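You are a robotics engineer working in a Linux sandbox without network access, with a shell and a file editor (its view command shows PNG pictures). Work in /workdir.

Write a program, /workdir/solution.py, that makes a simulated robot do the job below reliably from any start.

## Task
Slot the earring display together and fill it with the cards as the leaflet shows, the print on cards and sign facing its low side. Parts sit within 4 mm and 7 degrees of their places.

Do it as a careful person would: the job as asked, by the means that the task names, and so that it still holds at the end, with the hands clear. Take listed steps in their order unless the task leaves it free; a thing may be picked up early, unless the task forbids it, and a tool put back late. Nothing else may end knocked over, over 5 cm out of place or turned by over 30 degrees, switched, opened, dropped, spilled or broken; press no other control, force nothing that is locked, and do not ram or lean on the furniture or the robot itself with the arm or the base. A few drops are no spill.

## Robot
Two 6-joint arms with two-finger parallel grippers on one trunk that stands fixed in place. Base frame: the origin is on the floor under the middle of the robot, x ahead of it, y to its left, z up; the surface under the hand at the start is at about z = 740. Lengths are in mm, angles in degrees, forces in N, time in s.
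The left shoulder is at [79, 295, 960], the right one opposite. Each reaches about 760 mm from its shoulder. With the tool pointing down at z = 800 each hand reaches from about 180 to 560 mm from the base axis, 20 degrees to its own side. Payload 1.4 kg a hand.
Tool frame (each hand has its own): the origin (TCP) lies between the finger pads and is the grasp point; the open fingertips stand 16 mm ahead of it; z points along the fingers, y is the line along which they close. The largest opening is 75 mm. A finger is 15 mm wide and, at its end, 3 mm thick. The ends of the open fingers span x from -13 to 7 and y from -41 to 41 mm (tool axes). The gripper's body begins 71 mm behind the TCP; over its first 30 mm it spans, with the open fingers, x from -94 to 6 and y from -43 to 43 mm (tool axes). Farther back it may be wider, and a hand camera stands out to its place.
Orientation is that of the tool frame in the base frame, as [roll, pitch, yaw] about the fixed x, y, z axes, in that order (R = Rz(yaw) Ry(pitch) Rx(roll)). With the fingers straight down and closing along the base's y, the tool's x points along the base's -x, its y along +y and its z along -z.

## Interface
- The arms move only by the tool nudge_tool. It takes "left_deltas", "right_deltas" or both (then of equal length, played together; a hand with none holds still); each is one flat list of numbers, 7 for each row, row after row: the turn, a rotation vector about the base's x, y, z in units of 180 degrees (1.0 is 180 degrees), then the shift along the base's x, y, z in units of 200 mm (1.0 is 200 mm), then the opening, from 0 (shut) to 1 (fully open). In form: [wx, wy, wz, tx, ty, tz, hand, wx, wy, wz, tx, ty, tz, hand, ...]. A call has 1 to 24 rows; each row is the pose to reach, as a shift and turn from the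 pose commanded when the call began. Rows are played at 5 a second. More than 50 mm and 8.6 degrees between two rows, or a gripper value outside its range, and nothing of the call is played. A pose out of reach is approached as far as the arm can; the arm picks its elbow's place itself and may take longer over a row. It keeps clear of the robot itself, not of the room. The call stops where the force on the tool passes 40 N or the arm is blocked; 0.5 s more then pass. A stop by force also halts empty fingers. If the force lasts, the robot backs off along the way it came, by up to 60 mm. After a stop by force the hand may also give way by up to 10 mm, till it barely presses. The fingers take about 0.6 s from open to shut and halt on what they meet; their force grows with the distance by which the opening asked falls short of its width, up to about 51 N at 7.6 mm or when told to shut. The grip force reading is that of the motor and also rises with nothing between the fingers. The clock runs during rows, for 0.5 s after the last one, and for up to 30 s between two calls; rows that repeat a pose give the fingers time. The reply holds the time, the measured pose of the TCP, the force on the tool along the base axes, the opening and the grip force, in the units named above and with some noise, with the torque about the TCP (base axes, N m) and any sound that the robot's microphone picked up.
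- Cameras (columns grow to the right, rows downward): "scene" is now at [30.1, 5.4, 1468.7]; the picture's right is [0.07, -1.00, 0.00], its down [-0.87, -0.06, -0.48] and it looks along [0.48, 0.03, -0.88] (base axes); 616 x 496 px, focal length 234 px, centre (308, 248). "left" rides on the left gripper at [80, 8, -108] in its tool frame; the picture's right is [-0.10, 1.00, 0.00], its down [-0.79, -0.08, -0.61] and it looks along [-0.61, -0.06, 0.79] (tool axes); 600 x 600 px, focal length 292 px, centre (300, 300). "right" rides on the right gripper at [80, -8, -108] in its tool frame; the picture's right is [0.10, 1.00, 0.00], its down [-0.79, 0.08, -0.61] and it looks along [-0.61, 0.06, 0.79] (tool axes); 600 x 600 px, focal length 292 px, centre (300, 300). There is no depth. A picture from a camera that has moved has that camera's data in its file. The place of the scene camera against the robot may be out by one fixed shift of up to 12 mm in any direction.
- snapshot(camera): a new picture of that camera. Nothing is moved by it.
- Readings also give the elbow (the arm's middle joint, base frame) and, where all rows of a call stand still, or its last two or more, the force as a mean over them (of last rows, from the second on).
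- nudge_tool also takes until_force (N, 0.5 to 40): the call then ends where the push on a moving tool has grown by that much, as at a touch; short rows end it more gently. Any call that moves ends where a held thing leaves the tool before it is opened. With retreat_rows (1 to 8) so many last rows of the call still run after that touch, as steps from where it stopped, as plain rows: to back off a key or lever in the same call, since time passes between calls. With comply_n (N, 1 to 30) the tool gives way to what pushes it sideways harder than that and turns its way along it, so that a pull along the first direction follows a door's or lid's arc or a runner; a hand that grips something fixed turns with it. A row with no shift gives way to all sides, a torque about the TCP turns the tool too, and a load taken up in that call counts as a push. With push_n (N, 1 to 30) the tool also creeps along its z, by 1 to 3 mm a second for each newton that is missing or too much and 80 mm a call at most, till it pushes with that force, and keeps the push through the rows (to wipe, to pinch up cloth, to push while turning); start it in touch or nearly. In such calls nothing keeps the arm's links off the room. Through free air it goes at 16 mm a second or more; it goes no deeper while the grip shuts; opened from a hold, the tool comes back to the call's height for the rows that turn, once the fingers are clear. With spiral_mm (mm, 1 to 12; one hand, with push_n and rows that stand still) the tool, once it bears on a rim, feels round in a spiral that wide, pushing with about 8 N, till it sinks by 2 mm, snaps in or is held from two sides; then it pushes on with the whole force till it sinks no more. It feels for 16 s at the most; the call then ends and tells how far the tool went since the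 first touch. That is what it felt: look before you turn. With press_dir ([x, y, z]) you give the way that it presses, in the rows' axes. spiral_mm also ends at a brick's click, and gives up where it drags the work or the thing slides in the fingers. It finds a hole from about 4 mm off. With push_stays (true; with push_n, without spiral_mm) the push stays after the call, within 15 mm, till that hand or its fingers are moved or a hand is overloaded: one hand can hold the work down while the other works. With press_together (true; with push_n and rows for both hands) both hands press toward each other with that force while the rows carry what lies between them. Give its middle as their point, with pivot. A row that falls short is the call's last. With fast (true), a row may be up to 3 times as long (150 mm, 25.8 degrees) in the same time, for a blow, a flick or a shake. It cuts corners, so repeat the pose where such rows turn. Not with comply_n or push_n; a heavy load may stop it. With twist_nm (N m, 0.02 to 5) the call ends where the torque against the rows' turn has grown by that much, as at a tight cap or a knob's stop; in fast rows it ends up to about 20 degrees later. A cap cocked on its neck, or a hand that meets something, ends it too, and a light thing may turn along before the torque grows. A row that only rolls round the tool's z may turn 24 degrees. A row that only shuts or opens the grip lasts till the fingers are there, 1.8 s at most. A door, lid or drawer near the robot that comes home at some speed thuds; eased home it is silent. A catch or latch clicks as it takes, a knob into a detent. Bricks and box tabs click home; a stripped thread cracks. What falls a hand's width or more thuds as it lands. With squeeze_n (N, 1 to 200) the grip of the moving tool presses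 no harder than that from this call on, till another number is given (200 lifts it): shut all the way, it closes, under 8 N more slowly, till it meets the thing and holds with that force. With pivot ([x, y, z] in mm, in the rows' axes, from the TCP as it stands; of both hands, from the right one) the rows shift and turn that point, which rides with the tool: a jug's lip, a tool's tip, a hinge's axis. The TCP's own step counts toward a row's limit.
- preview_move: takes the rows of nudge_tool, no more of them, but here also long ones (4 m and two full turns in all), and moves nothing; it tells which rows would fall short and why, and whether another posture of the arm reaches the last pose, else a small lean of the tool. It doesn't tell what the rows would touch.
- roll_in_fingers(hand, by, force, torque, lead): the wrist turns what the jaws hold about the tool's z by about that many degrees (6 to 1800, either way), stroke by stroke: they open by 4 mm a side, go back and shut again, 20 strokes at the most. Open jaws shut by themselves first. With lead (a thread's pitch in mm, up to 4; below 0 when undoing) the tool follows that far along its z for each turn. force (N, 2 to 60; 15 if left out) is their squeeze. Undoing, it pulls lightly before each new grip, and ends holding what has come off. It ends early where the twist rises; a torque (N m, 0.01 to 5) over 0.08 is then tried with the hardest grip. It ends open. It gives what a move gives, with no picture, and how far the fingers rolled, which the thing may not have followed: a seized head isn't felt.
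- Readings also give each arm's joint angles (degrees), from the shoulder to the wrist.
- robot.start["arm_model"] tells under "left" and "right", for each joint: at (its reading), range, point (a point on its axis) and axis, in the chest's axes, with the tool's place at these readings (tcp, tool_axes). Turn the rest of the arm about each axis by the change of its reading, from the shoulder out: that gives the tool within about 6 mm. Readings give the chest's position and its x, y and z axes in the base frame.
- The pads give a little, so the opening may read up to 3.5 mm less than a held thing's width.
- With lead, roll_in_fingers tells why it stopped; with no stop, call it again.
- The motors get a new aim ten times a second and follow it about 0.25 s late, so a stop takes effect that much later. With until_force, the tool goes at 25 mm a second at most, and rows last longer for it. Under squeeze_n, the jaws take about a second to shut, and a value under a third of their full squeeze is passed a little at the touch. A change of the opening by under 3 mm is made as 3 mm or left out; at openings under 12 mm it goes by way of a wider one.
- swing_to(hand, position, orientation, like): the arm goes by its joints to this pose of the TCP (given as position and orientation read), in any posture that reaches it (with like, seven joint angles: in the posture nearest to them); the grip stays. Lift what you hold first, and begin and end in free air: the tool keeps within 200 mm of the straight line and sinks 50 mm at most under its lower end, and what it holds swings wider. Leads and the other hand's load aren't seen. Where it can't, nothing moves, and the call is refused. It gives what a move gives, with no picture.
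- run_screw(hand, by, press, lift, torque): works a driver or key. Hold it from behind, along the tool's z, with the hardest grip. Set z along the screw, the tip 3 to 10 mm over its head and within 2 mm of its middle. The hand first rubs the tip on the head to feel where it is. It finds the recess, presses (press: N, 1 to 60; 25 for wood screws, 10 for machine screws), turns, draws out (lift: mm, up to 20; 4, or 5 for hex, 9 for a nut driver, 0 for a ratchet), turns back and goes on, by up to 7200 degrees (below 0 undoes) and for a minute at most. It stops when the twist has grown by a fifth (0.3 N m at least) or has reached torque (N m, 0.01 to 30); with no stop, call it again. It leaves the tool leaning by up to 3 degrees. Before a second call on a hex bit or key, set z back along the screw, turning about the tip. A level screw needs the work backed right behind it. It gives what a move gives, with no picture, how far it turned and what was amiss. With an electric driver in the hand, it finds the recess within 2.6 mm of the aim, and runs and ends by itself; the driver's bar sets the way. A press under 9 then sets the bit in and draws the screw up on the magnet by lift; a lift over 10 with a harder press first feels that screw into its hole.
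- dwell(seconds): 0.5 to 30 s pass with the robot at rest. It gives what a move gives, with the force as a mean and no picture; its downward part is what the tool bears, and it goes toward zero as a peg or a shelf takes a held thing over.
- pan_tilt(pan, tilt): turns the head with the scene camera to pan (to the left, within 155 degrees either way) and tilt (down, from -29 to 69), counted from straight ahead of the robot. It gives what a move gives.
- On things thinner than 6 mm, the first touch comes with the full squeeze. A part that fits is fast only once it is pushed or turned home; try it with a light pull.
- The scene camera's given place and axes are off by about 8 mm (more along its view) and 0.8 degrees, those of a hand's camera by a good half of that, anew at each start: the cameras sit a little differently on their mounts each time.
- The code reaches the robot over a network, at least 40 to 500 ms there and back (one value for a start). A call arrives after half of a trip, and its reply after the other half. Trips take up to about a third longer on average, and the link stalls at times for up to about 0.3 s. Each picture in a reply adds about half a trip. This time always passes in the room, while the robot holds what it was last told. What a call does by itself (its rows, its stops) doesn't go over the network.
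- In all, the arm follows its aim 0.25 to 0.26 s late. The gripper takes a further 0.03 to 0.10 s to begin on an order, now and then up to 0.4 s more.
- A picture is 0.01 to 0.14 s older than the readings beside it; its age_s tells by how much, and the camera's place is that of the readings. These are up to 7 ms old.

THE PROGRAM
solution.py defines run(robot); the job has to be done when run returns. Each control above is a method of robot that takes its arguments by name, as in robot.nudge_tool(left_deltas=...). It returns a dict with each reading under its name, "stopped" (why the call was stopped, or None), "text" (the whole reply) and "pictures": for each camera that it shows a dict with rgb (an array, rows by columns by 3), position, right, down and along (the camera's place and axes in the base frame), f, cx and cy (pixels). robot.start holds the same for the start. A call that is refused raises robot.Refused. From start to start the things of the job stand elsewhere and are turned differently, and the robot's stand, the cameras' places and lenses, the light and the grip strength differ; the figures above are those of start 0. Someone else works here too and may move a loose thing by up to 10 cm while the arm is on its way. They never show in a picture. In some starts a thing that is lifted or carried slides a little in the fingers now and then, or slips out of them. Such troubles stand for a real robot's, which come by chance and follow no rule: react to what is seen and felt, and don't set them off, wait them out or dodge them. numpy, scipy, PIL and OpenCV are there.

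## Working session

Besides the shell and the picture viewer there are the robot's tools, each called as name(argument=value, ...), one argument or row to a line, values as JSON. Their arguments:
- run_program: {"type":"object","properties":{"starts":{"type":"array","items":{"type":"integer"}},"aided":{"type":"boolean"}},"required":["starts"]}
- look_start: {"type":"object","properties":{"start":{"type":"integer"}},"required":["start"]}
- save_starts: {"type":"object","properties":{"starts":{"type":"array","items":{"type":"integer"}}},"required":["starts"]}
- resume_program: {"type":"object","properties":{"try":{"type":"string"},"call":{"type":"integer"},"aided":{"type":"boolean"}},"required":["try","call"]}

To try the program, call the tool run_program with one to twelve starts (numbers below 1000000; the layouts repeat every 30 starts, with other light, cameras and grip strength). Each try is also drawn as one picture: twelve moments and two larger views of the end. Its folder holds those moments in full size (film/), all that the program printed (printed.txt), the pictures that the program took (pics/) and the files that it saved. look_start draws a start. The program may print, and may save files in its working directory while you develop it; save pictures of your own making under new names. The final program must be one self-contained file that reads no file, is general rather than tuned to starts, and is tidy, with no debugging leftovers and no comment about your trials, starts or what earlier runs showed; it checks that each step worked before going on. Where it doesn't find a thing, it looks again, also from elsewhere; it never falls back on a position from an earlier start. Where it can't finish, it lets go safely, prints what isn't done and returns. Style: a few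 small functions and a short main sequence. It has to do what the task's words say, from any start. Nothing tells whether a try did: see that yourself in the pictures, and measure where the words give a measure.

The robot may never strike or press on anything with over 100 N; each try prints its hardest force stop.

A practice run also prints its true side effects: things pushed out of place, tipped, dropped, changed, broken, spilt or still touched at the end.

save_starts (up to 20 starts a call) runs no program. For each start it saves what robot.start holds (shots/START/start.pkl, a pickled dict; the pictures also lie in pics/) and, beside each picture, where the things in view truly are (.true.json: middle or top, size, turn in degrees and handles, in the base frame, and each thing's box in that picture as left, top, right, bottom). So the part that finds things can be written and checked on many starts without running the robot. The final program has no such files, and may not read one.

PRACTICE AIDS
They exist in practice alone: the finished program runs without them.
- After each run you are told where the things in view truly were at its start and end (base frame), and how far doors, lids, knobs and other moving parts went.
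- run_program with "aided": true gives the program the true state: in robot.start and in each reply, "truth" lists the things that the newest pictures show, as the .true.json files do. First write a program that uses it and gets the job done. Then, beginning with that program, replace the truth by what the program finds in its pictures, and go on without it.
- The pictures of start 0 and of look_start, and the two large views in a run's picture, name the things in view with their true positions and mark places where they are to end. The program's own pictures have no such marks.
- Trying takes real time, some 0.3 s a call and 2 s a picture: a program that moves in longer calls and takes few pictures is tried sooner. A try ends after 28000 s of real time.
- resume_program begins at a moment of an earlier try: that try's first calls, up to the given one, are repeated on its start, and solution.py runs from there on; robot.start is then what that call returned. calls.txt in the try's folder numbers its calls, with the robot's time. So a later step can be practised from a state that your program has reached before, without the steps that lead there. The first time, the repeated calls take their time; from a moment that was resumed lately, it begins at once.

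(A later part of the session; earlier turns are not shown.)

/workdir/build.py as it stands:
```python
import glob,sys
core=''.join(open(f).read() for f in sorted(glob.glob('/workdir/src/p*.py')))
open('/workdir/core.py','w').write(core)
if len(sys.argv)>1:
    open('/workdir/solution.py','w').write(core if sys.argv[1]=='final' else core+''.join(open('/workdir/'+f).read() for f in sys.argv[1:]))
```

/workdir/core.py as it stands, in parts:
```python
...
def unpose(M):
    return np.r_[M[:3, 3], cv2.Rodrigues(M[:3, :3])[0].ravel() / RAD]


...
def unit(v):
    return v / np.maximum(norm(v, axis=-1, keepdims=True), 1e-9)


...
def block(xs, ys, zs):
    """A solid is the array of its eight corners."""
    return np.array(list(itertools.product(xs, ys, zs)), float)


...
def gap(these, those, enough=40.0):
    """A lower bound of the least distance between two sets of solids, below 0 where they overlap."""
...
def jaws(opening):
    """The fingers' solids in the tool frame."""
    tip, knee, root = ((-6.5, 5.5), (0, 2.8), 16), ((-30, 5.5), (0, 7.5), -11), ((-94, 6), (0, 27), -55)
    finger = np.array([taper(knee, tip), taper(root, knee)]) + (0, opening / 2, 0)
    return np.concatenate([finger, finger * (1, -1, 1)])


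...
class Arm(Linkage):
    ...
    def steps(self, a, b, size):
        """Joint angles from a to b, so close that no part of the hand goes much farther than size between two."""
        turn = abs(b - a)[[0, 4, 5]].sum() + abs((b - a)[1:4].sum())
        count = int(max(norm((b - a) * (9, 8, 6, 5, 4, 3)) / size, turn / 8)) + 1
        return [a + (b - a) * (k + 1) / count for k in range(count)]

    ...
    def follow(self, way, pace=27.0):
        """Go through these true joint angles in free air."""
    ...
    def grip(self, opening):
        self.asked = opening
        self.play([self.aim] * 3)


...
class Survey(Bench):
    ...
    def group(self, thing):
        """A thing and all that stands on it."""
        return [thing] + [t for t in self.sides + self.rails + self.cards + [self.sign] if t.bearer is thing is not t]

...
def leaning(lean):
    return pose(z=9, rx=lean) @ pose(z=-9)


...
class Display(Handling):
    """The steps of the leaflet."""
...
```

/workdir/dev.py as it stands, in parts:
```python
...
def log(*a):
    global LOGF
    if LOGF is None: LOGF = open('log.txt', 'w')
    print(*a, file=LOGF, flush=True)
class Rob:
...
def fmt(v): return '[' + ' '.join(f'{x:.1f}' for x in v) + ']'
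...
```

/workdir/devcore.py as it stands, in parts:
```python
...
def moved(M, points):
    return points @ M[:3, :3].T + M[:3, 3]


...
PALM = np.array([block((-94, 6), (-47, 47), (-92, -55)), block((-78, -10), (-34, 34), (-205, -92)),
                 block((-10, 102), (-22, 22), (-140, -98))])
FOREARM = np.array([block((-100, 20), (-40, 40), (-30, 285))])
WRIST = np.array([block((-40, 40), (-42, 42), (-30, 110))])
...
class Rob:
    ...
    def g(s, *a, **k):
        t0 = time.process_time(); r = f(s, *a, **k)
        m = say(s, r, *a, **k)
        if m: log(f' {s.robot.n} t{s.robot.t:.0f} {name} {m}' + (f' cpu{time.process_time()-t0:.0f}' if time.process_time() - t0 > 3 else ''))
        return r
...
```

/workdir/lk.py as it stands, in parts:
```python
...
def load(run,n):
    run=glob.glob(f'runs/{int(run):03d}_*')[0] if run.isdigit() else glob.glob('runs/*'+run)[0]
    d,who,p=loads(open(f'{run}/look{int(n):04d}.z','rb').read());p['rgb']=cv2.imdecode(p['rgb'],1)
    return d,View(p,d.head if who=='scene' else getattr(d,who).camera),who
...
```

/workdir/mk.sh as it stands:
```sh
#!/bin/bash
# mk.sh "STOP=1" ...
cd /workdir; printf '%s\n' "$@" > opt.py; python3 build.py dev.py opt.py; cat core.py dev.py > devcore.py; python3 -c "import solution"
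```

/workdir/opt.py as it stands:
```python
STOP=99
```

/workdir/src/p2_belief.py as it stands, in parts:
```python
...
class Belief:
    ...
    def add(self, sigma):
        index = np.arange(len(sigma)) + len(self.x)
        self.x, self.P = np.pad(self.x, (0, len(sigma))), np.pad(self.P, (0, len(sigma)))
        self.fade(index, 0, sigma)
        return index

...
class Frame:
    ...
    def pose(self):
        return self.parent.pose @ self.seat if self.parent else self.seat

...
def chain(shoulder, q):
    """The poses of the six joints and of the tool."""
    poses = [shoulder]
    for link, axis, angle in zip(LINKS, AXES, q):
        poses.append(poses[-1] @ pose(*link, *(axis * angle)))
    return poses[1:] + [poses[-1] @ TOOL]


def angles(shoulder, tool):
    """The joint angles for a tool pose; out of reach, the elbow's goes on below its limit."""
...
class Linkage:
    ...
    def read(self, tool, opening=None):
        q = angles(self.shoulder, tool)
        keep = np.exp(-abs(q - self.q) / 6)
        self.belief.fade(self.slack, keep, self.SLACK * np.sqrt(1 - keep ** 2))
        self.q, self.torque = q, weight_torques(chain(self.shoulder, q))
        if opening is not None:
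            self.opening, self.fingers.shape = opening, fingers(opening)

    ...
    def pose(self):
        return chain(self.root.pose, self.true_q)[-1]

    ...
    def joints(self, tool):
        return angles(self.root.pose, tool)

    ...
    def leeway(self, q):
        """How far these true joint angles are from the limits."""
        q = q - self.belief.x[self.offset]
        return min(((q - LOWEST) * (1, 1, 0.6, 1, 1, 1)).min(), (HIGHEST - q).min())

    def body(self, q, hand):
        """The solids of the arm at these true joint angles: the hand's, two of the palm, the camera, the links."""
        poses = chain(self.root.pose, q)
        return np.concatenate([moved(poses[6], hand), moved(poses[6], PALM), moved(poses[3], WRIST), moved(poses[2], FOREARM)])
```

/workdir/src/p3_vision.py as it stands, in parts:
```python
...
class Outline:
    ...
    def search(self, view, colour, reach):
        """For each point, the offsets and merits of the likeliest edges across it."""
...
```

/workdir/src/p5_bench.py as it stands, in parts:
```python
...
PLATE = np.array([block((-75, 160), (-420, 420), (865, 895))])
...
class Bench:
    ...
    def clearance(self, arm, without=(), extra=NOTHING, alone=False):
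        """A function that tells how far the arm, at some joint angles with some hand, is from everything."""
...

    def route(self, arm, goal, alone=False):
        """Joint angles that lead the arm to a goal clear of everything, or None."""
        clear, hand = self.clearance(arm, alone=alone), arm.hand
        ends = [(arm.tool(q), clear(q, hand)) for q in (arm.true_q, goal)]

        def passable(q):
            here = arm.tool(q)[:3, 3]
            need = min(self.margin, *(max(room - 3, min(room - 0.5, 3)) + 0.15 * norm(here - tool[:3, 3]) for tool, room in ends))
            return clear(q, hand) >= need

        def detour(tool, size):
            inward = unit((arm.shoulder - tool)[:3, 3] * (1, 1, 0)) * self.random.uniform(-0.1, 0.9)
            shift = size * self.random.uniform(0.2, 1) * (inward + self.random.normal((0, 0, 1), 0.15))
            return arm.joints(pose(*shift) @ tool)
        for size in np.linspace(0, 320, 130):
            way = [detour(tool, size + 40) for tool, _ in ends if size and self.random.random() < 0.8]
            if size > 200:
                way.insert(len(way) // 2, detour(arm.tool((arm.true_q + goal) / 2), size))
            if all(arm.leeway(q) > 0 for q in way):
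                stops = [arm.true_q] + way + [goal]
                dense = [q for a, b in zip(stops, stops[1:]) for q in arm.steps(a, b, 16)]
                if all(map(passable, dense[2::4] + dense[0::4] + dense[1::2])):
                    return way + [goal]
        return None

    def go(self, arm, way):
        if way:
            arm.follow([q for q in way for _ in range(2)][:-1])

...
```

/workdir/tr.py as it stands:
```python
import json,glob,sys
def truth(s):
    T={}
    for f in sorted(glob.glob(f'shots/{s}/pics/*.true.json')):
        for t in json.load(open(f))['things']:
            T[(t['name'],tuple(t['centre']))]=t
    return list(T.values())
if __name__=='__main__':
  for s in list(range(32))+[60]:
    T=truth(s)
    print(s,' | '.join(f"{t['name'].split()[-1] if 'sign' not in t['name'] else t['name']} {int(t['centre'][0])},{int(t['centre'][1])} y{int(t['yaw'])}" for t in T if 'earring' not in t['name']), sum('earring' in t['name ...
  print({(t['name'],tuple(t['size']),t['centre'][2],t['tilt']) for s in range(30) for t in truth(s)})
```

```bash
cd /workdir && python3 - <<'E'
s=open('src/p5_bench.py').read()
a=s.index('    def route(');b=s.index('    def go(')
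s=s[:a]+'''    def wander(self, arm, q, towards):
        """Joint angles a random step on: up and in towards the shoulder, or part of the way to others."""
        if self.random.random() < 0.5:
            return q + (towards - q) * self.random.uniform(0, 0.7, 6) + self.random.normal((0, -5, 0, 0, 0, 0), 7)
        tool = arm.tool(q)
        inward = unit((arm.shoulder - tool)[:3, 3] * (1, 1, 0)) * self.random.uniform(-0.1, 1.2)
        return arm.joints(pose(*self.random.uniform(15, 130) * (inward + self.random.normal((0, 0, 1), 0.2))) @ tool)

    def route(self, arm, goal):
        """Joint angles that lead the arm to a goal clear of everything, by a wide margin if it can; or None."""
        clear, hand = self.clearance(arm), arm.hand
        ends = [(arm.tool(q), clear(q, hand)) for q in (arm.true_q, goal)]

        def passable(q):
            here = arm.tool(q)[:3, 3]
            need = min(margin, *(max(room - 3, min(room - 0.5, 3)) + 0.15 * norm(here - tool[:3, 3]) for tool, room in ends))
            return clear(q, hand) >= need

        def joined(a, b):
            dense = arm.steps(a, b, 16)[::-1]
            return all(map(passable, dense[0::4] + dense[2::4] + dense[1::2]))

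        def shortened(way):
            far = next((k for k in range(len(way) - 1, 1, -1) if joined(way[0], way[k])), 1)
            return way[far:] if far == len(way) - 1 else [way[far]] + shortened(way[far:])
        for margin, tries in ((max(self.margin, 32), 150), (self.margin, 900)):
            if joined(arm.true_q, goal):
                return [goal]
            trees = [[arm.true_q]], [[goal]]
            for k in range(tries):
                own, other = trees[k % 2], trees[1 - k % 2]
                branch = own[self.random.integers(len(own))]
                q = self.wander(arm, branch[-1], other[0][0])
                if arm.leeway(q) > 2 and joined(branch[-1], q):
                    own.append(branch + [q])
                    near = min(other, key=lambda b: norm(b[-1] - q))
                    if joined(q, near[-1]):
                        return shortened(near + own[-1][::-1] if k % 2 else own[-1] + near[::-1])
        return None

'''+s[b:]
open('src/p5_bench.py','w').write(s)
E
cat > e4.py <<'E'
def run(robot):
    rob = Rob(robot); d = Display(rob); arm = d.right
    q0 = angles(arm.shoulder, pose(300, -100, 900) @ pose(rz=90) @ pose(ry=180)); log(q0)
    arm.follow([q0])
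    start = chain(arm.shoulder, arm.aim)[-1]; seen = set()
    for y, tilt in ((-57, 0), (-110, 0), (-110, -25), (-110, 25)):
        for lean in (0, 8, 16, 24):
            res = []
            for x in (200, 190, 180, 170, 160, 150):
                tool = pose(x, y, 740, rz=90) @ leaning(lean) @ pose(z=21) @ pose(ry=180 - tilt)
                rows = []
                for T in (pose(70, 0, 60) @ tool, tool): rows += [*unpose(T @ inv(start))[3:] / 180, *(T - start)[:3, 3] / 200, 32 / 75]
                r = rob.preview_move(right_deltas=[float(v) for v in rows]); t = r['text']
                key = ''.join(c for c in t if not c.isdigit())
                if key not in seen: seen.add(key); log('   ', t[:400])
                res.append((x, list(seen).index(key) if 0 else len(key), int(gap(arm.body(angles(arm.shoulder, tool), jaws(32)), PLATE)), int(arm.leeway(angles(arm.shoulder, tool)))))
            log(y, tilt, lean, 'toolz', fmt(tool[:3, 2]), res)
E
./mk.sh "$(cat e4.py)"; (OMP_NUM_THREADS=1 timeout 1500 python3 fake.py 3 4 6 7 11 14 15 16 18 19 20 21 22 24 25 26 27 28 29 23 > v/fakeall.txt 2>&1 &)
```

```text
(no output)
```

run_program(
  starts=[13],
)

```text
start 13: the program ran to its end; ended at 10 s after 97 calls; force stops 0; side effects: none; picture: runs/020_start13/film.png
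truly, at the start (base frame, mm): display base middle [397.0, -9.0, 751.0], turned -22.0 degrees; stepped side middle [403.0, -247.0, 834.0], turned -81.0 degrees; stepped side middle [412.0, -298.0, 834.0], turned -81.0 degrees; slotted rail middle [396.0, 425.0, 749.0], turned -174.0 degrees; slotted rail middle [171.0, -57.0, 749.0], turned -89.0 degrees; slotted rail middle [232.0, 271.0, 749.0], turned 94.0 degrees; green earring card middle [368.0, 235.0, 775.0], turned -88.0 degrees; green earring card middle [307.0, 298.0, 775.0], turned -88.0 degrees; green earring card middle [428.0, 171.0, 775.0], turned -88.0 degrees; yellow earring card middle [312.0, 167.0, 775.0], turned -88.0 degrees; yellow earring card middle [423.0, 303.0, 775.0], turned -88.0 degrees; yellow earring card middle [365.0, 301.0, 775.0], turned -88.0 degrees; red earring card middle [426.0, 237.0, 775.0], turned -88.0 degrees; red earring card middle [370.0, 169.0, 775.0], turned -88.0 degrees; red earring card middle [310.0, 232.0, 775.0], turned -88.0 degrees; blue sign middle [395.0, -195.0, 768.0], turned -171.0 degrees
truly, at the end (base frame, mm): display base middle [397.0, -9.0, 751.0], turned -22.0 degrees; stepped side middle [403.0, -247.0, 834.0], turned -81.0 degrees; stepped side middle [412.0, -298.0, 834.0], turned -81.0 degrees; slotted rail middle [396.0, 425.0, 749.0], turned -174.0 degrees; slotted rail middle [171.0, -57.0, 749.0], turned -89.0 degrees; slotted rail middle [232.0, 271.0, 749.0], turned 94.0 degrees; green earring card middle [368.0, 235.0, 775.0], turned -88.0 degrees; green earring card middle [307.0, 298.0, 775.0], turned -88.0 degrees; green earring card middle [428.0, 171.0, 775.0], turned -88.0 degrees; yellow earring card middle [312.0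, 167.0, 775.0], turned -88.0 degrees; yellow earring card middle [423.0, 303.0, 775.0], turned -88.0 degrees; yellow earring card middle [365.0, 301.0, 775.0], turned -88.0 degrees; red earring card middle [426.0, 237.0, 775.0], turned -88.0 degrees; red earring card middle [370.0, 169.0, 775.0], turned -88.0 degrees; red earring card middle [310.0, 232.0, 775.0], turned -88.0 degrees; blue sign middle [395.0, -195.0, 768.0], turned -171.0 degrees
```

```bash
cd /workdir && grep -v TEXT runs/020_start13/log.txt | tr -s ' ' | cut -c1-330 | head -50
```

```text
[ 45.47 17.7 102.46 59.84 0. -44.53]
 right hand would fall short: row 2 (row 2: the arm would meet the robot's body; short by 37.0 mm and 0.0 degrees; no clear posture reaches the last pose from here; it does with the tool turned by [0.0, 30.0, 0.0] degrees about the base axes)
 right hand would fall short: row 2 (row 2: the arm would meet the robot's body; short by 50.0 mm and 0.0 degrees; no clear posture reaches the last pose from here)
-57 0 0 toolz [0.0 0.0 -1.0] [(200, 227, -3, 45), (190, 156, -3, 44), (180, 156, -14, 43), (170, 156, -23, 42), (160, 156, -33, 41), (150, 156, -42, 40)]
-57 0 8 toolz [-0.1 0.0 -1.0] [(200, 227, 7, 50), (190, 156, -2, 48), (180, 156, -7, 47), (170, 156, -7, 46), (160, 156, -17, 45), (150, 156, -27, 44)]
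 right hand would fall short: row 2 (row 2: the arm would meet the robot's body; short by 9.0 mm and 0.0 degrees; no clear posture reaches the last pose from here; it does with the tool turned by [-10.0, 11.0, 3.0] degrees about the base axes)
-57 0 16 toolz [-0.3 0.0 -1.0] [(200, 228, 22, 46), (190, 227, 13, 47), (180, 156, 4, 49), (170, 156, 0, 50), (160, 156, -8, 49), (150, 156, -15, 48)]
 every row is in reach
-57 0 24 toolz [-0.4 0.0 -0.9] [(200, 21, 11, 39), (190, 227, 12, 41), (180, 156, 13, 42), (170, 156, 9, 43), (160, 156, 1, 45), (150, 156, 1, 46)]
-110 0 0 toolz [0.0 0.0 -1.0] [(200, 227, -3, 33), (190, 156, -4, 32), (180, 156, -14, 31), (170, 156, -24, 30), (160, 156, -34, 29), (150, 156, -42, 28)]
-110 0 8 toolz [-0.1 0.0 -1.0] [(200, 227, 5, 38), (190, 156, -3, 37), (180, 156, -8, 35), (170, 156, -8, 34), (160, 156, -17, 32), (150, 156, -27, 31)]
-110 0 16 toolz [-0.3 0.0 -1.0] [(200, 228, 23, 44), (190, 227, 13, 42), (180, 156, 4, 40), (170, 156, -1, 39), (160, 156, -10, 37), (150, 156, -16, 35)]
-110 0 24 toolz [-0.4 0.0 -0.9] [(200, 21, 16, 43), (190, 227, 17, 44), (180, 156, 18, 46), (170, 156, 9, 44), (160, 156, 1, 42), (150, 156, 0, 40)]
 right hand would fall short: row 2 (row 2: the arm would meet the robot's body; short by 37.0 mm and 0.0 degrees; no clear posture reaches the last pose from here; it does with the tool turned by [0.0, 27.0, -13.0] degrees about the base axes)
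 right hand would fall short: row 1, 2 (row 1: the arm would meet the robot's body; short by 12.0 mm and 3.0 degrees; no clear posture reaches the last pose from here)
-110 -25 0 toolz [-0.0 -0.4 -0.9] [(200, 228, -19, 37), (190, 156, -28, 38), (180, 156, -37, 38), (170, 156, -47, 38), (160, 156, -50, 39), (150, 158, -51, 39)]
 right hand would fall short: row 2 (row 2: the arm would meet the robot's body; short by 30.0 mm and 0.0 degrees; no clear posture reaches the last pose from here; it does with the tool turned by [-22.0, 19.0, -6.0] degrees about the base axes)
-110 -25 8 toolz [-0.1 -0.4 -0.9] [(200, 229, -9, 33), (190, 156, -10, 34), (180, 156, -19, 34), (170, 156, -29, 35), (160, 156, -38, 35), (150, 158, -47, 36)]
-110 -25 16 toolz [-0.2 -0.4 -0.9] [(200, 229, -16, 28), (190, 229, -15, 29), (180, 156, -15, 30), (170, 156, -14, 31), (160, 156, -20, 31), (150, 156, -29, 32)]
-110 -25 24 toolz [-0.4 -0.4 -0.8] [(200, 229, -26, 23), (190, 228, -26, 24), (180, 156, -25, 25), (170, 156, -24, 26), (160, 156, -23, 27), (150, 156, -23, 28)]
-110 25 0 toolz [0.0 0.4 -0.9] [(200, 227, -11, 13), (190, 156, -17, 11), (180, 156, -19, 9), (170, 156, -24, 8), (160, 156, -34, 7), (150, 158, -44, 5)]
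-110 25 8 toolz [-0.1 0.4 -0.9] [(200, 228, -8, 19), (190, 156, -10, 17), (180, 156, -11, 15), (170, 156, -20, 13), (160, 156, -24, 12), (150, 156, -27, 10)]
-110 25 16 toolz [-0.2 0.4 -0.9] [(200, 228, 15, 25), (190, 156, 6, 23), (180, 156, 3, 21), (170, 156, -7, 19), (160, 156, -15, 17), (150, 156, -24, 15)]
-110 25 24 toolz [-0.4 0.4 -0.8] [(200, 21, 24, 32), (190, 227, 14, 30), (180, 156, 5, 28), (170, 156, 5, 25), (160, 156, 0, 23), (150, 156, -8, 21)]
```

```bash
cd /workdir && cat > e4.py <<'E'
def run(robot):
    rob = Rob(robot); d = Display(rob); arm = d.right
    q0 = angles(arm.shoulder, pose(320, -100, 930) @ pose(rz=60) @ pose(ry=180))
    arm.follow([q0]); rng = np.random.default_rng(0); out = []
    def ask(tool, w):
        start = chain(arm.shoulder, arm.aim)[-1]; rows = []
        for T in (pose(70, 0, 40) @ tool, tool): rows += [*unpose(T @ inv(start))[3:] / 180, *(T - start)[:3, 3] / 200, w / 75]
        return rob.preview_move(right_deltas=[float(v) for v in rows])['text']
    for w in (75, 32, 0):
        arm.grip(w); res = []
        for lean in (0, 16, 24, 32, 40, 48):
            lo, hi = 140, 268
            while hi - lo > 2:
                x = (lo + hi) / 2
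                if 'no clear' in ask(pose(x, -57, 740, rz=90) @ leaning(lean) @ pose(z=21) @ pose(ry=180), w): lo = x
                else: hi = x
            res.append((lean, hi))
        log(w, res)
    arm.grip(20); BIG = np.array([block((-75, 160), (-420, 420), (835, 895))])
    while len(out) < 700:
        tool = pose(*rng.uniform((150, -350, 755), (350, 50, 1020))) @ pose(0, 0, 0, *rng.normal(0, 25, 2)) @ pose(rz=rng.uniform(-180, 180)) @ pose(ry=180)
        q = angles(arm.shoulder, tool)
        if arm.leeway(q) > 5 and -5 < gap(arm.body(q, jaws(20)), BIG, 80) < 55: out.append((q, ask(tool, 20)))
    pickle.dump(out, open('out.pkl', 'wb'))
E
./mk.sh "$(cat e4.py)"; cut -c1-250 v/fakeall.txt
```

```text
3 site[389.0 12.1 -86.4] t1036 cpu50 hauls1 aside1 []
4 site[290.6 -3.0 -90.5] t1233 cpu56 hauls1 aside3 []
```

run_program(
  starts=[13],
)

```text
start 13: the program ran to its end; ended at 62 s after 813 calls; force stops 0; side effects: none; picture: runs/021_start13/film.png
truly, at the start (base frame, mm): display base middle [397.0, -9.0, 751.0], turned -22.0 degrees; stepped side middle [403.0, -247.0, 834.0], turned -81.0 degrees; stepped side middle [412.0, -298.0, 834.0], turned -81.0 degrees; slotted rail middle [396.0, 425.0, 749.0], turned -174.0 degrees; slotted rail middle [171.0, -57.0, 749.0], turned -89.0 degrees; slotted rail middle [232.0, 271.0, 749.0], turned 94.0 degrees; green earring card middle [368.0, 235.0, 775.0], turned -88.0 degrees; green earring card middle [307.0, 298.0, 775.0], turned -88.0 degrees; green earring card middle [428.0, 171.0, 775.0], turned -88.0 degrees; yellow earring card middle [312.0, 167.0, 775.0], turned -88.0 degrees; yellow earring card middle [423.0, 303.0, 775.0], turned -88.0 degrees; yellow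 earring card middle [365.0, 301.0, 775.0], turned -88.0 degrees; red earring card middle [426.0, 237.0, 775.0], turned -88.0 degrees; red earring card middle [370.0, 169.0, 775.0], turned -88.0 degrees; red earring card middle [310.0, 232.0, 775.0], turned -88.0 degrees; blue sign middle [395.0, -195.0, 768.0], turned -171.0 degrees
truly, at the end (base frame, mm): display base middle [397.0, -9.0, 751.0], turned -22.0 degrees; stepped side middle [403.0, -247.0, 834.0], turned -81.0 degrees; stepped side middle [412.0, -298.0, 834.0], turned -81.0 degrees; slotted rail middle [396.0, 425.0, 749.0], turned -174.0 degrees; slotted rail middle [171.0, -57.0, 749.0], turned -89.0 degrees; slotted rail middle [232.0, 271.0, 749.0], turned 94.0 degrees; green earring card middle [368.0, 235.0, 775.0], turned -88.0 degrees; green earring card middle [307.0, 298.0, 775.0], turned -88.0 degrees; green earring card middle [428.0, 171.0, 775.0], turned -88.0 degrees; yellow earring card middle [312.0, 167.0, 775.0], turned -88.0 degrees; yellow earring card middle [423.0, 303.0, 775.0], turned -88.0 degrees; yellow earring card middle [365.0, 301.0, 775.0], turned -88.0 degrees; red earring card middle [426.0, 237.0, 775.0], turned -88.0 degrees; red earring card middle [370.0, 169.0, 775.0], turned -88.0 degrees; red earring card middle [310.0, 232.0, 775.0], turned -88.0 degrees; blue sign middle [395.0, -195.0, 768.0], turned -171.0 degrees
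```

```bash
cd /workdir && grep -v TEXT runs/021_start13/log.txt | tr -s ' ' | cut -c1-330 | head; cut -c1-250 v/fakeall.txt; cat > x.py <<'E'
from devcore import *
import collections,re
out=pickle.load(open('runs/021_start13/out.pkl','rb'))
print(collections.Counter(re.sub(r'[-\d.]+','',re.sub('it does with.*','',t))[:200] for q,t in out).most_common(8))
sh=pose(60,-300,960)
def body(q):
    P=chain(sh,q);return np.concatenate([moved(P[6],jaws(20)),moved(P[6],PALM),moved(P[3],WRIST),moved(P[2],FOREARM)])
B=[body(q) for q,t in out];bad=np.array(['body' in t and 'no clear' in t for q,t in out]);print(bad.mean())
res=[]
for xf in (150,160,170,180):
  for zl in (800,820,835,850,865):
    for zh in (895,910,925):
        P=np.array([block((-75,xf),(-420,420),(zl,zh))]);g=np.array([gap(b,P,90) for b in B])
        e,m=min((((g<m)!=bad).mean(),m) for m in range(-10,50,2));res.append((round(e,3),xf,zl,zh,m,round(g[bad].max()),round(g[~bad].min())))
print(sorted(res)[:8])
E
python3 x.py
```

```text
75 [(0, 226.0), (16, 204.0), (24, 196.0), (32, 188.0), (40, 184.0), (48, 178.0)]
32 [(0, 204.0), (16, 184.0), (24, 176.0), (32, 168.0), (40, 162.0), (48, 156.0)]
0 [(0, 204.0), (16, 180.0), (24, 168.0), (32, 156.0), (40, 146.0), (48, 142.0)]
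3 site[389.0 12.1 -86.4] t1036 cpu50 hauls1 aside1 []
4 site[290.6 -3.0 -90.5] t1233 cpu56 hauls1 aside3 []
6 site[311.9 -1.1 -89.5] t1167 cpu54 hauls1 aside3 []
7 site[325.2 -38.2 -90.2] t1063 cpu49 hauls1 aside1 []
11 site[311.9 -1.1 -89.5] t1230 cpu59 hauls2 aside3 []
14 site[358.4 -48.6 -86.7] t993 cpu42 hauls1 aside0 []
[('every row is in reach', 609), ('right hand would fall short: row  (row : joint  at its end ( is at the shoulder); short by  mm and  degrees; another posture of the arm reaches the last pose)', 48), ("right hand would fall short: row  (row : the arm would meet the robot's body; short by  mm and  degrees; no clear posture reaches the last pose from here; ", 20), ('right hand would fall short: row ,  (row : joint  at its end ( is at the shoulder); short by  mm and  degrees; another posture of the arm reaches the last pose)', 12), ("right hand would fall short: row  (row : the arm would meet the robot's body; short by  mm and  degrees; no clear posture reaches the last pose from here)", 7), ("right hand would fall short: row ,  (row : the arm would meet the robot's body; short by  mm and  degrees; no clear posture reaches the last pose from here; ", 2), ("right hand would fall short: row ,  (row : the arm would meet the robot's body; short by  mm and  degrees; no clear posture reaches the last pose from here)", 1), ('right hand would fall short: row ,  (row : joint  at its end ( is at the shoulder); short by  mm and  degrees; no clear posture reaches the last pose from here; ', 1)]
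0.04285714285714286
[(np.float64(0.041), 160, 800, 895, -10, 37, -5), (np.float64(0.041), 160, 820, 895, -6, 37, -5), (np.float64(0.043), 150, 800, 895, -10, 37, -5), (np.float64(0.043), 150, 820, 895, -10, 37, -5), (np.float64(0.043), 150, 835, 895, -10, 37, -5), (np.float64(0.043), 150, 850, 895, -10, 37, -5), (np.float64(0.043), 150, 865, 895, -10, 37, -5), (np.float64(0.043), 160, 835, 895, -10, 37, -5)]
```

```bash
cd /workdir && cat >> x.py <<'E'
P=np.array([block((-75,160),(-420,420),(835,895))])
for (q,t),b,x in zip(out,B,bad):
    if x:
        T=chain(sh,q)[-1];print(fmt(T[:3,3]),'x',fmt(T[:3,0]),'z',fmt(T[:3,2]),[int(gap(b[k:k+1],P,90)) for k in (1,3,4,5,6,7)],re.search('short by ([\d.]+)',t).group(1))
E
sed -i 's/^for xf in (150,160,170,180)/for xf in ()/' x.py; python3 x.py 2>&1 | tail -31
```

```text
[]
[217.6 -285.3 879.7] x [-0.9 0.3 -0.2] z [0.3 0.2 -0.9] [40, 29, 23, 65, 52, 90] 34.0
[169.3 -292.9 933.6] x [-0.8 -0.3 -0.5] z [0.6 -0.5 -0.7] [33, 48, 46, 86, 41, 90] 12.0
[174.6 -221.3 839.5] x [-0.2 -0.9 -0.5] z [-0.5 0.5 -0.7] [3, 27, -1, 29, 24, 40] 11.0
[153.0 -254.6 921.3] x [-0.7 -0.4 -0.6] z [0.6 0.2 -0.8] [29, 33, 60, 90, 41, 90] 23.0
[182.3 -268.7 913.1] x [-0.9 -0.3 -0.3] z [0.3 0.2 -0.9] [26, 25, 66, 90, 75, 90] 47.0
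[217.2 -178.8 858.9] x [-1.0 -0.1 -0.2] z [0.1 0.5 -0.8] [39, 47, 34, 41, 17, 67] 7.0
[176.7 -250.2 905.6] x [-0.6 -0.7 -0.3] z [0.4 0.1 -0.9] [14, 21, 45, 87, 58, 90] 39.0
[185.1 -338.1 893.2] x [-0.9 0.4 -0.2] z [0.1 -0.1 -1.0] [16, 8, 47, 88, 73, 90] 40.0
[257.6 -251.3 866.7] x [-0.8 -0.3 -0.5] z [0.5 -0.1 -0.8] [56, 65, 34, 46, -1, 82] 6.0
[190.0 -245.9 893.1] x [-0.8 -0.3 -0.5] z [0.6 -0.1 -0.8] [-1, 6, 23, 65, 12, 90] 8.0
[168.8 -320.5 910.7] x [-1.0 -0.2 -0.1] z [0.2 -0.2 -1.0] [20, 28, 54, 90, 90, 90] 46.0
[170.4 -347.3 861.4] x [-1.0 0.3 0.0] z [-0.2 -0.6 -0.8] [8, 3, 6, 30, 26, 43] 23.0
[211.0 -322.2 913.5] x [-0.9 0.3 -0.4] z [0.4 0.2 -0.9] [29, 21, 51, 90, 63, 90] 42.0
[175.9 -263.9 915.3] x [-0.8 0.5 0.4] z [-0.1 0.6 -0.8] [22, 10, 8, 50, 86, 90] 12.0
[171.3 -133.9 861.0] x [-0.9 0.2 0.4] z [-0.2 0.5 -0.8] [12, 2, 2, 30, 34, 49] 9.0
[166.1 -298.7 932.4] x [0.1 -0.9 -0.3] z [0.5 0.3 -0.8] [35, 49, 56, 90, 70, 90] 27.0
[159.3 -344.4 909.0] x [-0.7 0.5 -0.5] z [0.1 -0.5 -0.8] [14, 23, 41, 83, 41, 90] 25.0
[200.5 -167.5 846.7] x [-1.0 -0.1 -0.1] z [0.1 0.6 -0.8] [27, 32, 24, 36, 10, 50] 4.0
[152.9 -167.0 756.0] x [0.1 0.7 0.7] z [-0.7 0.6 -0.4] [55, 30, 8, 23, 43, 49] 10.0
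[171.0 -215.6 833.2] x [-0.9 -0.3 0.2] z [-0.3 0.1 -1.0] [3, 11, 5, 33, 25, 45] 11.0
[164.7 -319.4 935.3] x [-0.0 -1.0 -0.0] z [0.4 0.0 -0.9] [43, 54, 73, 90, 90, 90] 14.0
[173.2 -144.4 847.6] x [-0.8 0.6 0.0] z [-0.3 -0.4 -0.9] [17, 3, 1, 33, 26, 44] 8.0
[237.6 -286.2 929.0] x [-0.9 0.4 -0.2] z [0.5 0.6 -0.7] [49, 40, 37, 75, 64, 90] 24.0
[153.3 -316.6 948.6] x [-0.8 -0.3 -0.5] z [0.5 -0.2 -0.8] [54, 63, 82, 90, 81, 90] 57.0
[201.4 -251.8 904.9] x [-0.9 -0.2 -0.5] z [0.5 -0.1 -0.9] [14, 18, 48, 90, 43, 90] 57.0
[191.6 -284.2 899.9] x [-0.9 -0.2 -0.5] z [0.5 -0.0 -0.9] [10, 12, 45, 86, 37, 90] 79.0
[170.4 -259.2 942.6] x [-1.0 0.2 -0.0] z [0.1 0.3 -0.9] [61, 51, 82, 90, 90, 90] 11.0
[164.7 -274.3 942.9] x [0.1 -0.9 -0.4] z [0.3 0.4 -0.9] [51, 58, 83, 90, 90, 90] 9.0
[192.8 -306.7 838.3] x [-1.0 0.2 0.0] z [-0.0 0.1 -1.0] [29, 22, 21, 40, 39, 73] 33.0
[173.8 -334.2 818.4] x [-1.0 0.0 0.2] z [-0.2 -0.4 -0.9] [10, 11, 16, 40, 0, 37] 28.0
```

```bash
cd /workdir
cat > x.py <<'E'
from devcore import *
out=pickle.load(open('runs/021_start13/out.pkl','rb'))
sh=pose(60,-300,960)
def body(q,w=20):
    P=chain(sh,q);return np.concatenate([moved(P[6],jaws(w)),moved(P[6],PALM),moved(P[3],WRIST),moved(P[2],FOREARM)])
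P=np.array([block((-75,160),(-420,420),(835,895))])
print([round(gap(body(angles(sh,pose(x,-57,740,rz=90)@leaning(l)@pose(z=21,ry=180)),32),P),1) for l,x in [(0, 204.0), (16, 184.0), (24, 176.0), (32, 168.0), (40, 162.0)]])
bad=np.array(['body' in t and 'no clear' in t for q,t in out]);Q=np.array([q for q,t in out])
print(np.sort(Q[bad,2]).round(), np.percentile(Q[~bad,2],[50,75,90,95,99]).round())
P2=np.array([block((-75,160),(-420,420),(835,895)),block((0,125),(-365,-235),(895,1080))])
g=np.array([gap(body(q)[:-1],P2,60) for q in Q]);print(np.sort(g[bad]).round(),(g[~bad]<10).mean())
print([(int(a),int(b)) for a,b in zip(g[bad],Q[bad,2]) if a>5])
E
python3 x.py; cut -c1-250 v/fakeall.txt | tail -n +7
```

```text
[np.float64(-3.7), np.float64(-0.2), np.float64(2.6), np.float64(0.1), np.float64(-18.0)]
[120. 130. 137. 140. 140. 142. 143. 144. 144. 145. 145. 146. 146. 146. 146. 146. 147. 147. 148. 148. 148. 150. 150. 150. 151. 152. 154. 155. 155. 155.] [126. 139. 150. 155. 161.]
[-104.  -96.  -87.  -86.  -84.  -82.  -79.  -74.  -67.  -61.  -60.  -54.  -52.  -52.  -48.  -44.  -44.  -39.  -38.  -35.  -34.  -33.  -31.  -31.  -29.  -25.   -5.   -3.   -2.    9.] 0.282089552238806
[(8, 130)]
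15 site[325.2 -38.2 -90.2] t1166 cpu53 hauls1 aside3 []
16 site[329.7 36.1 -82.1] t1135 cpu56 hauls1 aside3 []
18 site[318.8 -4.5 -84.1] t1145 cpu52 hauls1 aside3 []
```

```bash
cd /workdir && ls && wc -l src/*.py && cat mk.sh build.py dev.py
```

```text
a1.py
a2.py
a3.py
a4.py
a5.py
anch.py
build.py
chk.py
core.py
dbg.py
dev.py
devcore.py
e1.py
e2.py
e3.py
e4.py
exp1.py
f1.py
f2.py
fake.py
feas.py
feas2.py
hm.py
kin.py
lib0.py
lk.py
lv.py
m1.py
m2.py
mk.sh
mont.py
opt.py
pics
runs
s1.py
shots
solution.py
src
start0
t1.py
t2.py
t3.py
t4.py
t5.py
tr.py
v
vis0.py
x.py
  174 src/p1_geometry.py
  204 src/p2_belief.py
  244 src/p3_vision.py
  108 src/p4_arm.py
  206 src/p5_bench.py
  124 src/p6_survey.py
  233 src/p7_handling.py
  216 src/p8_job.py
 1509 total
#!/bin/bash
# mk.sh "STOP=1" ...
cd /workdir; printf '%s\n' "$@" > opt.py; python3 build.py dev.py opt.py; cat core.py dev.py > devcore.py; python3 -c "import solution"
import glob,sys
core=''.join(open(f).read() for f in sorted(glob.glob('/workdir/src/p*.py')))
open('/workdir/core.py','w').write(core)
if len(sys.argv)>1:
    open('/workdir/solution.py','w').write(core if sys.argv[1]=='final' else core+''.join(open('/workdir/'+f).read() for f in sys.argv[1:]))


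# ================= DEV ONLY
import pickle, zlib, io, time, traceback, os, sys
np.set_printoptions(precision=2, suppress=True, linewidth=200)
SH = dict(BASE=BASE, SIDE=SIDE, RAIL=RAIL, CARD=CARD, SIGN=SIGN, CARD_HOLDER=CARD_HOLDER, SIDE_HOLDER=SIDE_HOLDER)
LOGF = None
def log(*a):
    global LOGF
    if LOGF is None: LOGF = open('log.txt', 'w')
    print(*a, file=LOGF, flush=True)
class Rob:
    def __init__(s, r): s.r = r; s.start = r.start; s.Refused = r.Refused; s.n = 0; s.t = 0; s.last = None; s.pic = None
    def __getattr__(s, k):
        def f(**kw):
            r = getattr(s.r, k)(**kw); s.n += 1; s.t = r.get('t', s.t); s.last = r
            if k == 'snapshot': s.pic = r['pictures'][kw['camera']]
            if r.get('stopped'): log('   STOPPED', s.n, r['stopped'], r['text'][:300])
            elif k == 'nudge_tool':
                odd = [l for l in r['text'].split('\n') if l.strip() and not l.startswith(('left_', 'right_', 't:', 'chest', 'head pan', 'left joints', 'right joints'))]
                key = ''.join(c for c in str(odd) if not c.isdigit())
                if key != getattr(Rob, 'key', '[]'): log('   TEXT', s.n, odd)
                Rob.key = key
            return r
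        return f
def dumps(o):
    b = io.BytesIO(); p = pickle.Pickler(b)
    def pid(x):
        if isinstance(x, Rob) or type(x).__name__ == 'Fake': return 'robot'
        if isinstance(x, type) and x.__name__ in globals() and x is globals()[x.__name__] and x.__module__ == Bench.__module__: return 'G' + x.__name__
        if isinstance(x, Shape): return next((k for k, v in SH.items() if v is x), None)
    p.persistent_id = pid; p.dump(o); return zlib.compress(b.getvalue(), 1)
def loads(b, robot=None):
    u = pickle.Unpickler(io.BytesIO(zlib.decompress(b)))
    u.persistent_load = lambda k: robot if k == 'robot' else SH[k] if k in SH else globals()[k[1:]]
    return u.load()
def fmt(v): return '[' + ' '.join(f'{x:.1f}' for x in v) + ']'
def trace(cls, name, say):
    f = getattr(cls, name)
    def g(s, *a, **k):
        t0 = time.process_time(); r = f(s, *a, **k)
        m = say(s, r, *a, **k)
        if m: log(f' {s.robot.n} t{s.robot.t:.0f} {name} {m}' + (f' cpu{time.process_time()-t0:.0f}' if time.process_time() - t0 > 3 else ''))
        return r
    setattr(cls, name, g)
_look = Bench.look
SAVE = True
def look(s, view):
    if SAVE:
        fr, h = s.free, s.heights; s.free = s.heights = None
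        who = next((a.name for a in s.arms if a.camera is view.camera), 'scene')
        open(f'look{s.robot.n:04d}.z', 'wb').write(dumps((s, who, {k: (cv2.imencode('.jpg', v, [1, 97])[1] if k == 'rgb' else v) for k, v in s.robot.pic.items()})))
        s.free, s.heights = fr, h
    return _look(s, view)
Bench.look = look
def short(t): return {'holder of the sides': 'stand', 'card holder': 'holder'}.get(t.name, t.name.split()[0][:4]) + ('*' if isinstance(t.parent, Arm) else '')
trace(Bench, 'look', lambda s, r, v: next((a.name for a in s.arms if a.camera is v.camera), 'scene') + ' ' + ' '.join(f'{short(t)}{q*100:.0f}' for t, q in r.items() if q is not None and (t.shape is not CARD or t.parent is not s.holder)))
trace(Survey, 'locate', lambda s, r, v, t: f'{t.name} {r} {fmt(unpose(t.pose)[[0,1,5]])}')
def tilt(g): return f'{fmt(g[:3,3])} tilt{np.degrees(np.arctan2(g[0,2],-g[2,2])):.0f} flip{int(g[1,1]<0)}'
trace(Handling, 'plan', lambda s, r, p, g: f'{p.name} ' + (f'{r.arm.name} {tilt(r.grip)} lean{r.lean}' if r else 'None'))
trace(Handling, 'close_on', lambda s, r, p, pl: f'{p.name} {r} w{pl.arm.opening:.1f}' + (f' off{fmt(unpose(pl.grip@p.seat))}' if r else ''))
_off = Seat.offset
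def soff(s, part):
    r = _off(s, part); a = part.parent; who = sys._getframe(1).f_code.co_name
    if who in ('insert', 'holds'): log(f'   {who} {part.name} off{fmt(r)}' + (f' F{fmt(a.force)}' if isinstance(a, Arm) else ''))
    return r
Seat.offset = soff
_h = Seat.height
def sh(s, part):
    r = _h(s, part)
    if sys._getframe(1).f_code.co_name == 'press_home': log(f'   pressed h{r:.1f} off{fmt(_off(s, part))}')
    return r
Seat.height = sh
_al = Arm.alight
def al(s, tool):
    _al(s, tool); s.errs = getattr(s, 'errs', 0) + 1
Arm.alight = al
def hov(s, r, goal, grip, tol):
    n, s.errs = s.errs, 0
    return f'{s.name} n{n} {fmt(unpose(inv(goal)@s.pose@inv(grip)))}'
trace(Arm, 'hover', hov)
trace(Arm, 'pull', lambda s, r, tool: sys._getframe(2).f_code.co_name in ('haul', 'draw_holder') and f'{s.name} {fmt(unpose(inv(tool)@s.pose))} F{fmt(s.force)}')
trace(Bench, 'go', lambda s, r, arm, way: way and f'{arm.name} n{len(way)} q{way[-1].round().astype(int).tolist()}' + (f' err{fmt(arm.true_q-way[-1])} bias{fmt(arm.bias)}' if abs(arm.true_q-way[-1]).max() > 1.2 or abs(arm.bias).max() > 1 else ''))
trace(Display, 'choose_path', lambda s, r: f'{fmt(unpose(r[-1])[[0,1,5]])} n{len(r)} rails{len(s.in_the_way(r)[0])}')
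trace(Display, 'hauling', lambda s, r, p: f'{r.arm.name} {fmt(r.grip[:3,3])} {len(r.goal)}/{len(p)}')
RESUME = None; STOP = 99; EXTRA = None
def run(robot):
    rob = Rob(robot); t0 = time.time(); k = 0
    if RESUME:
        d, k, rob.n = loads(open(RESUME, 'rb').read(), rob)
    else: d = Display(rob)
    steps = leaflet(d)
    try:
        while k < min(len(steps), STOP):
            log('STEP', k, steps[k][0], 'call', rob.n, 't', rob.t, 'real', int(time.time() - t0), 'cpu', int(time.process_time()))
            steps[k][1](*steps[k][2]); k += 1
            open(f'ck{k:02d}.z', 'wb').write(dumps((d, k, rob.n)))
        if EXTRA: EXTRA(d)
        print('done', k, 't', int(rob.t), 'real', int(time.time() - t0))
    except Exception as e:
        log(traceback.format_exc()); print('FAILED in', k, steps[min(k, len(steps) - 1)][0], repr(e)[:200])
        open('ckfail.z', 'wb').write(dumps((d, k, rob.n)))
```

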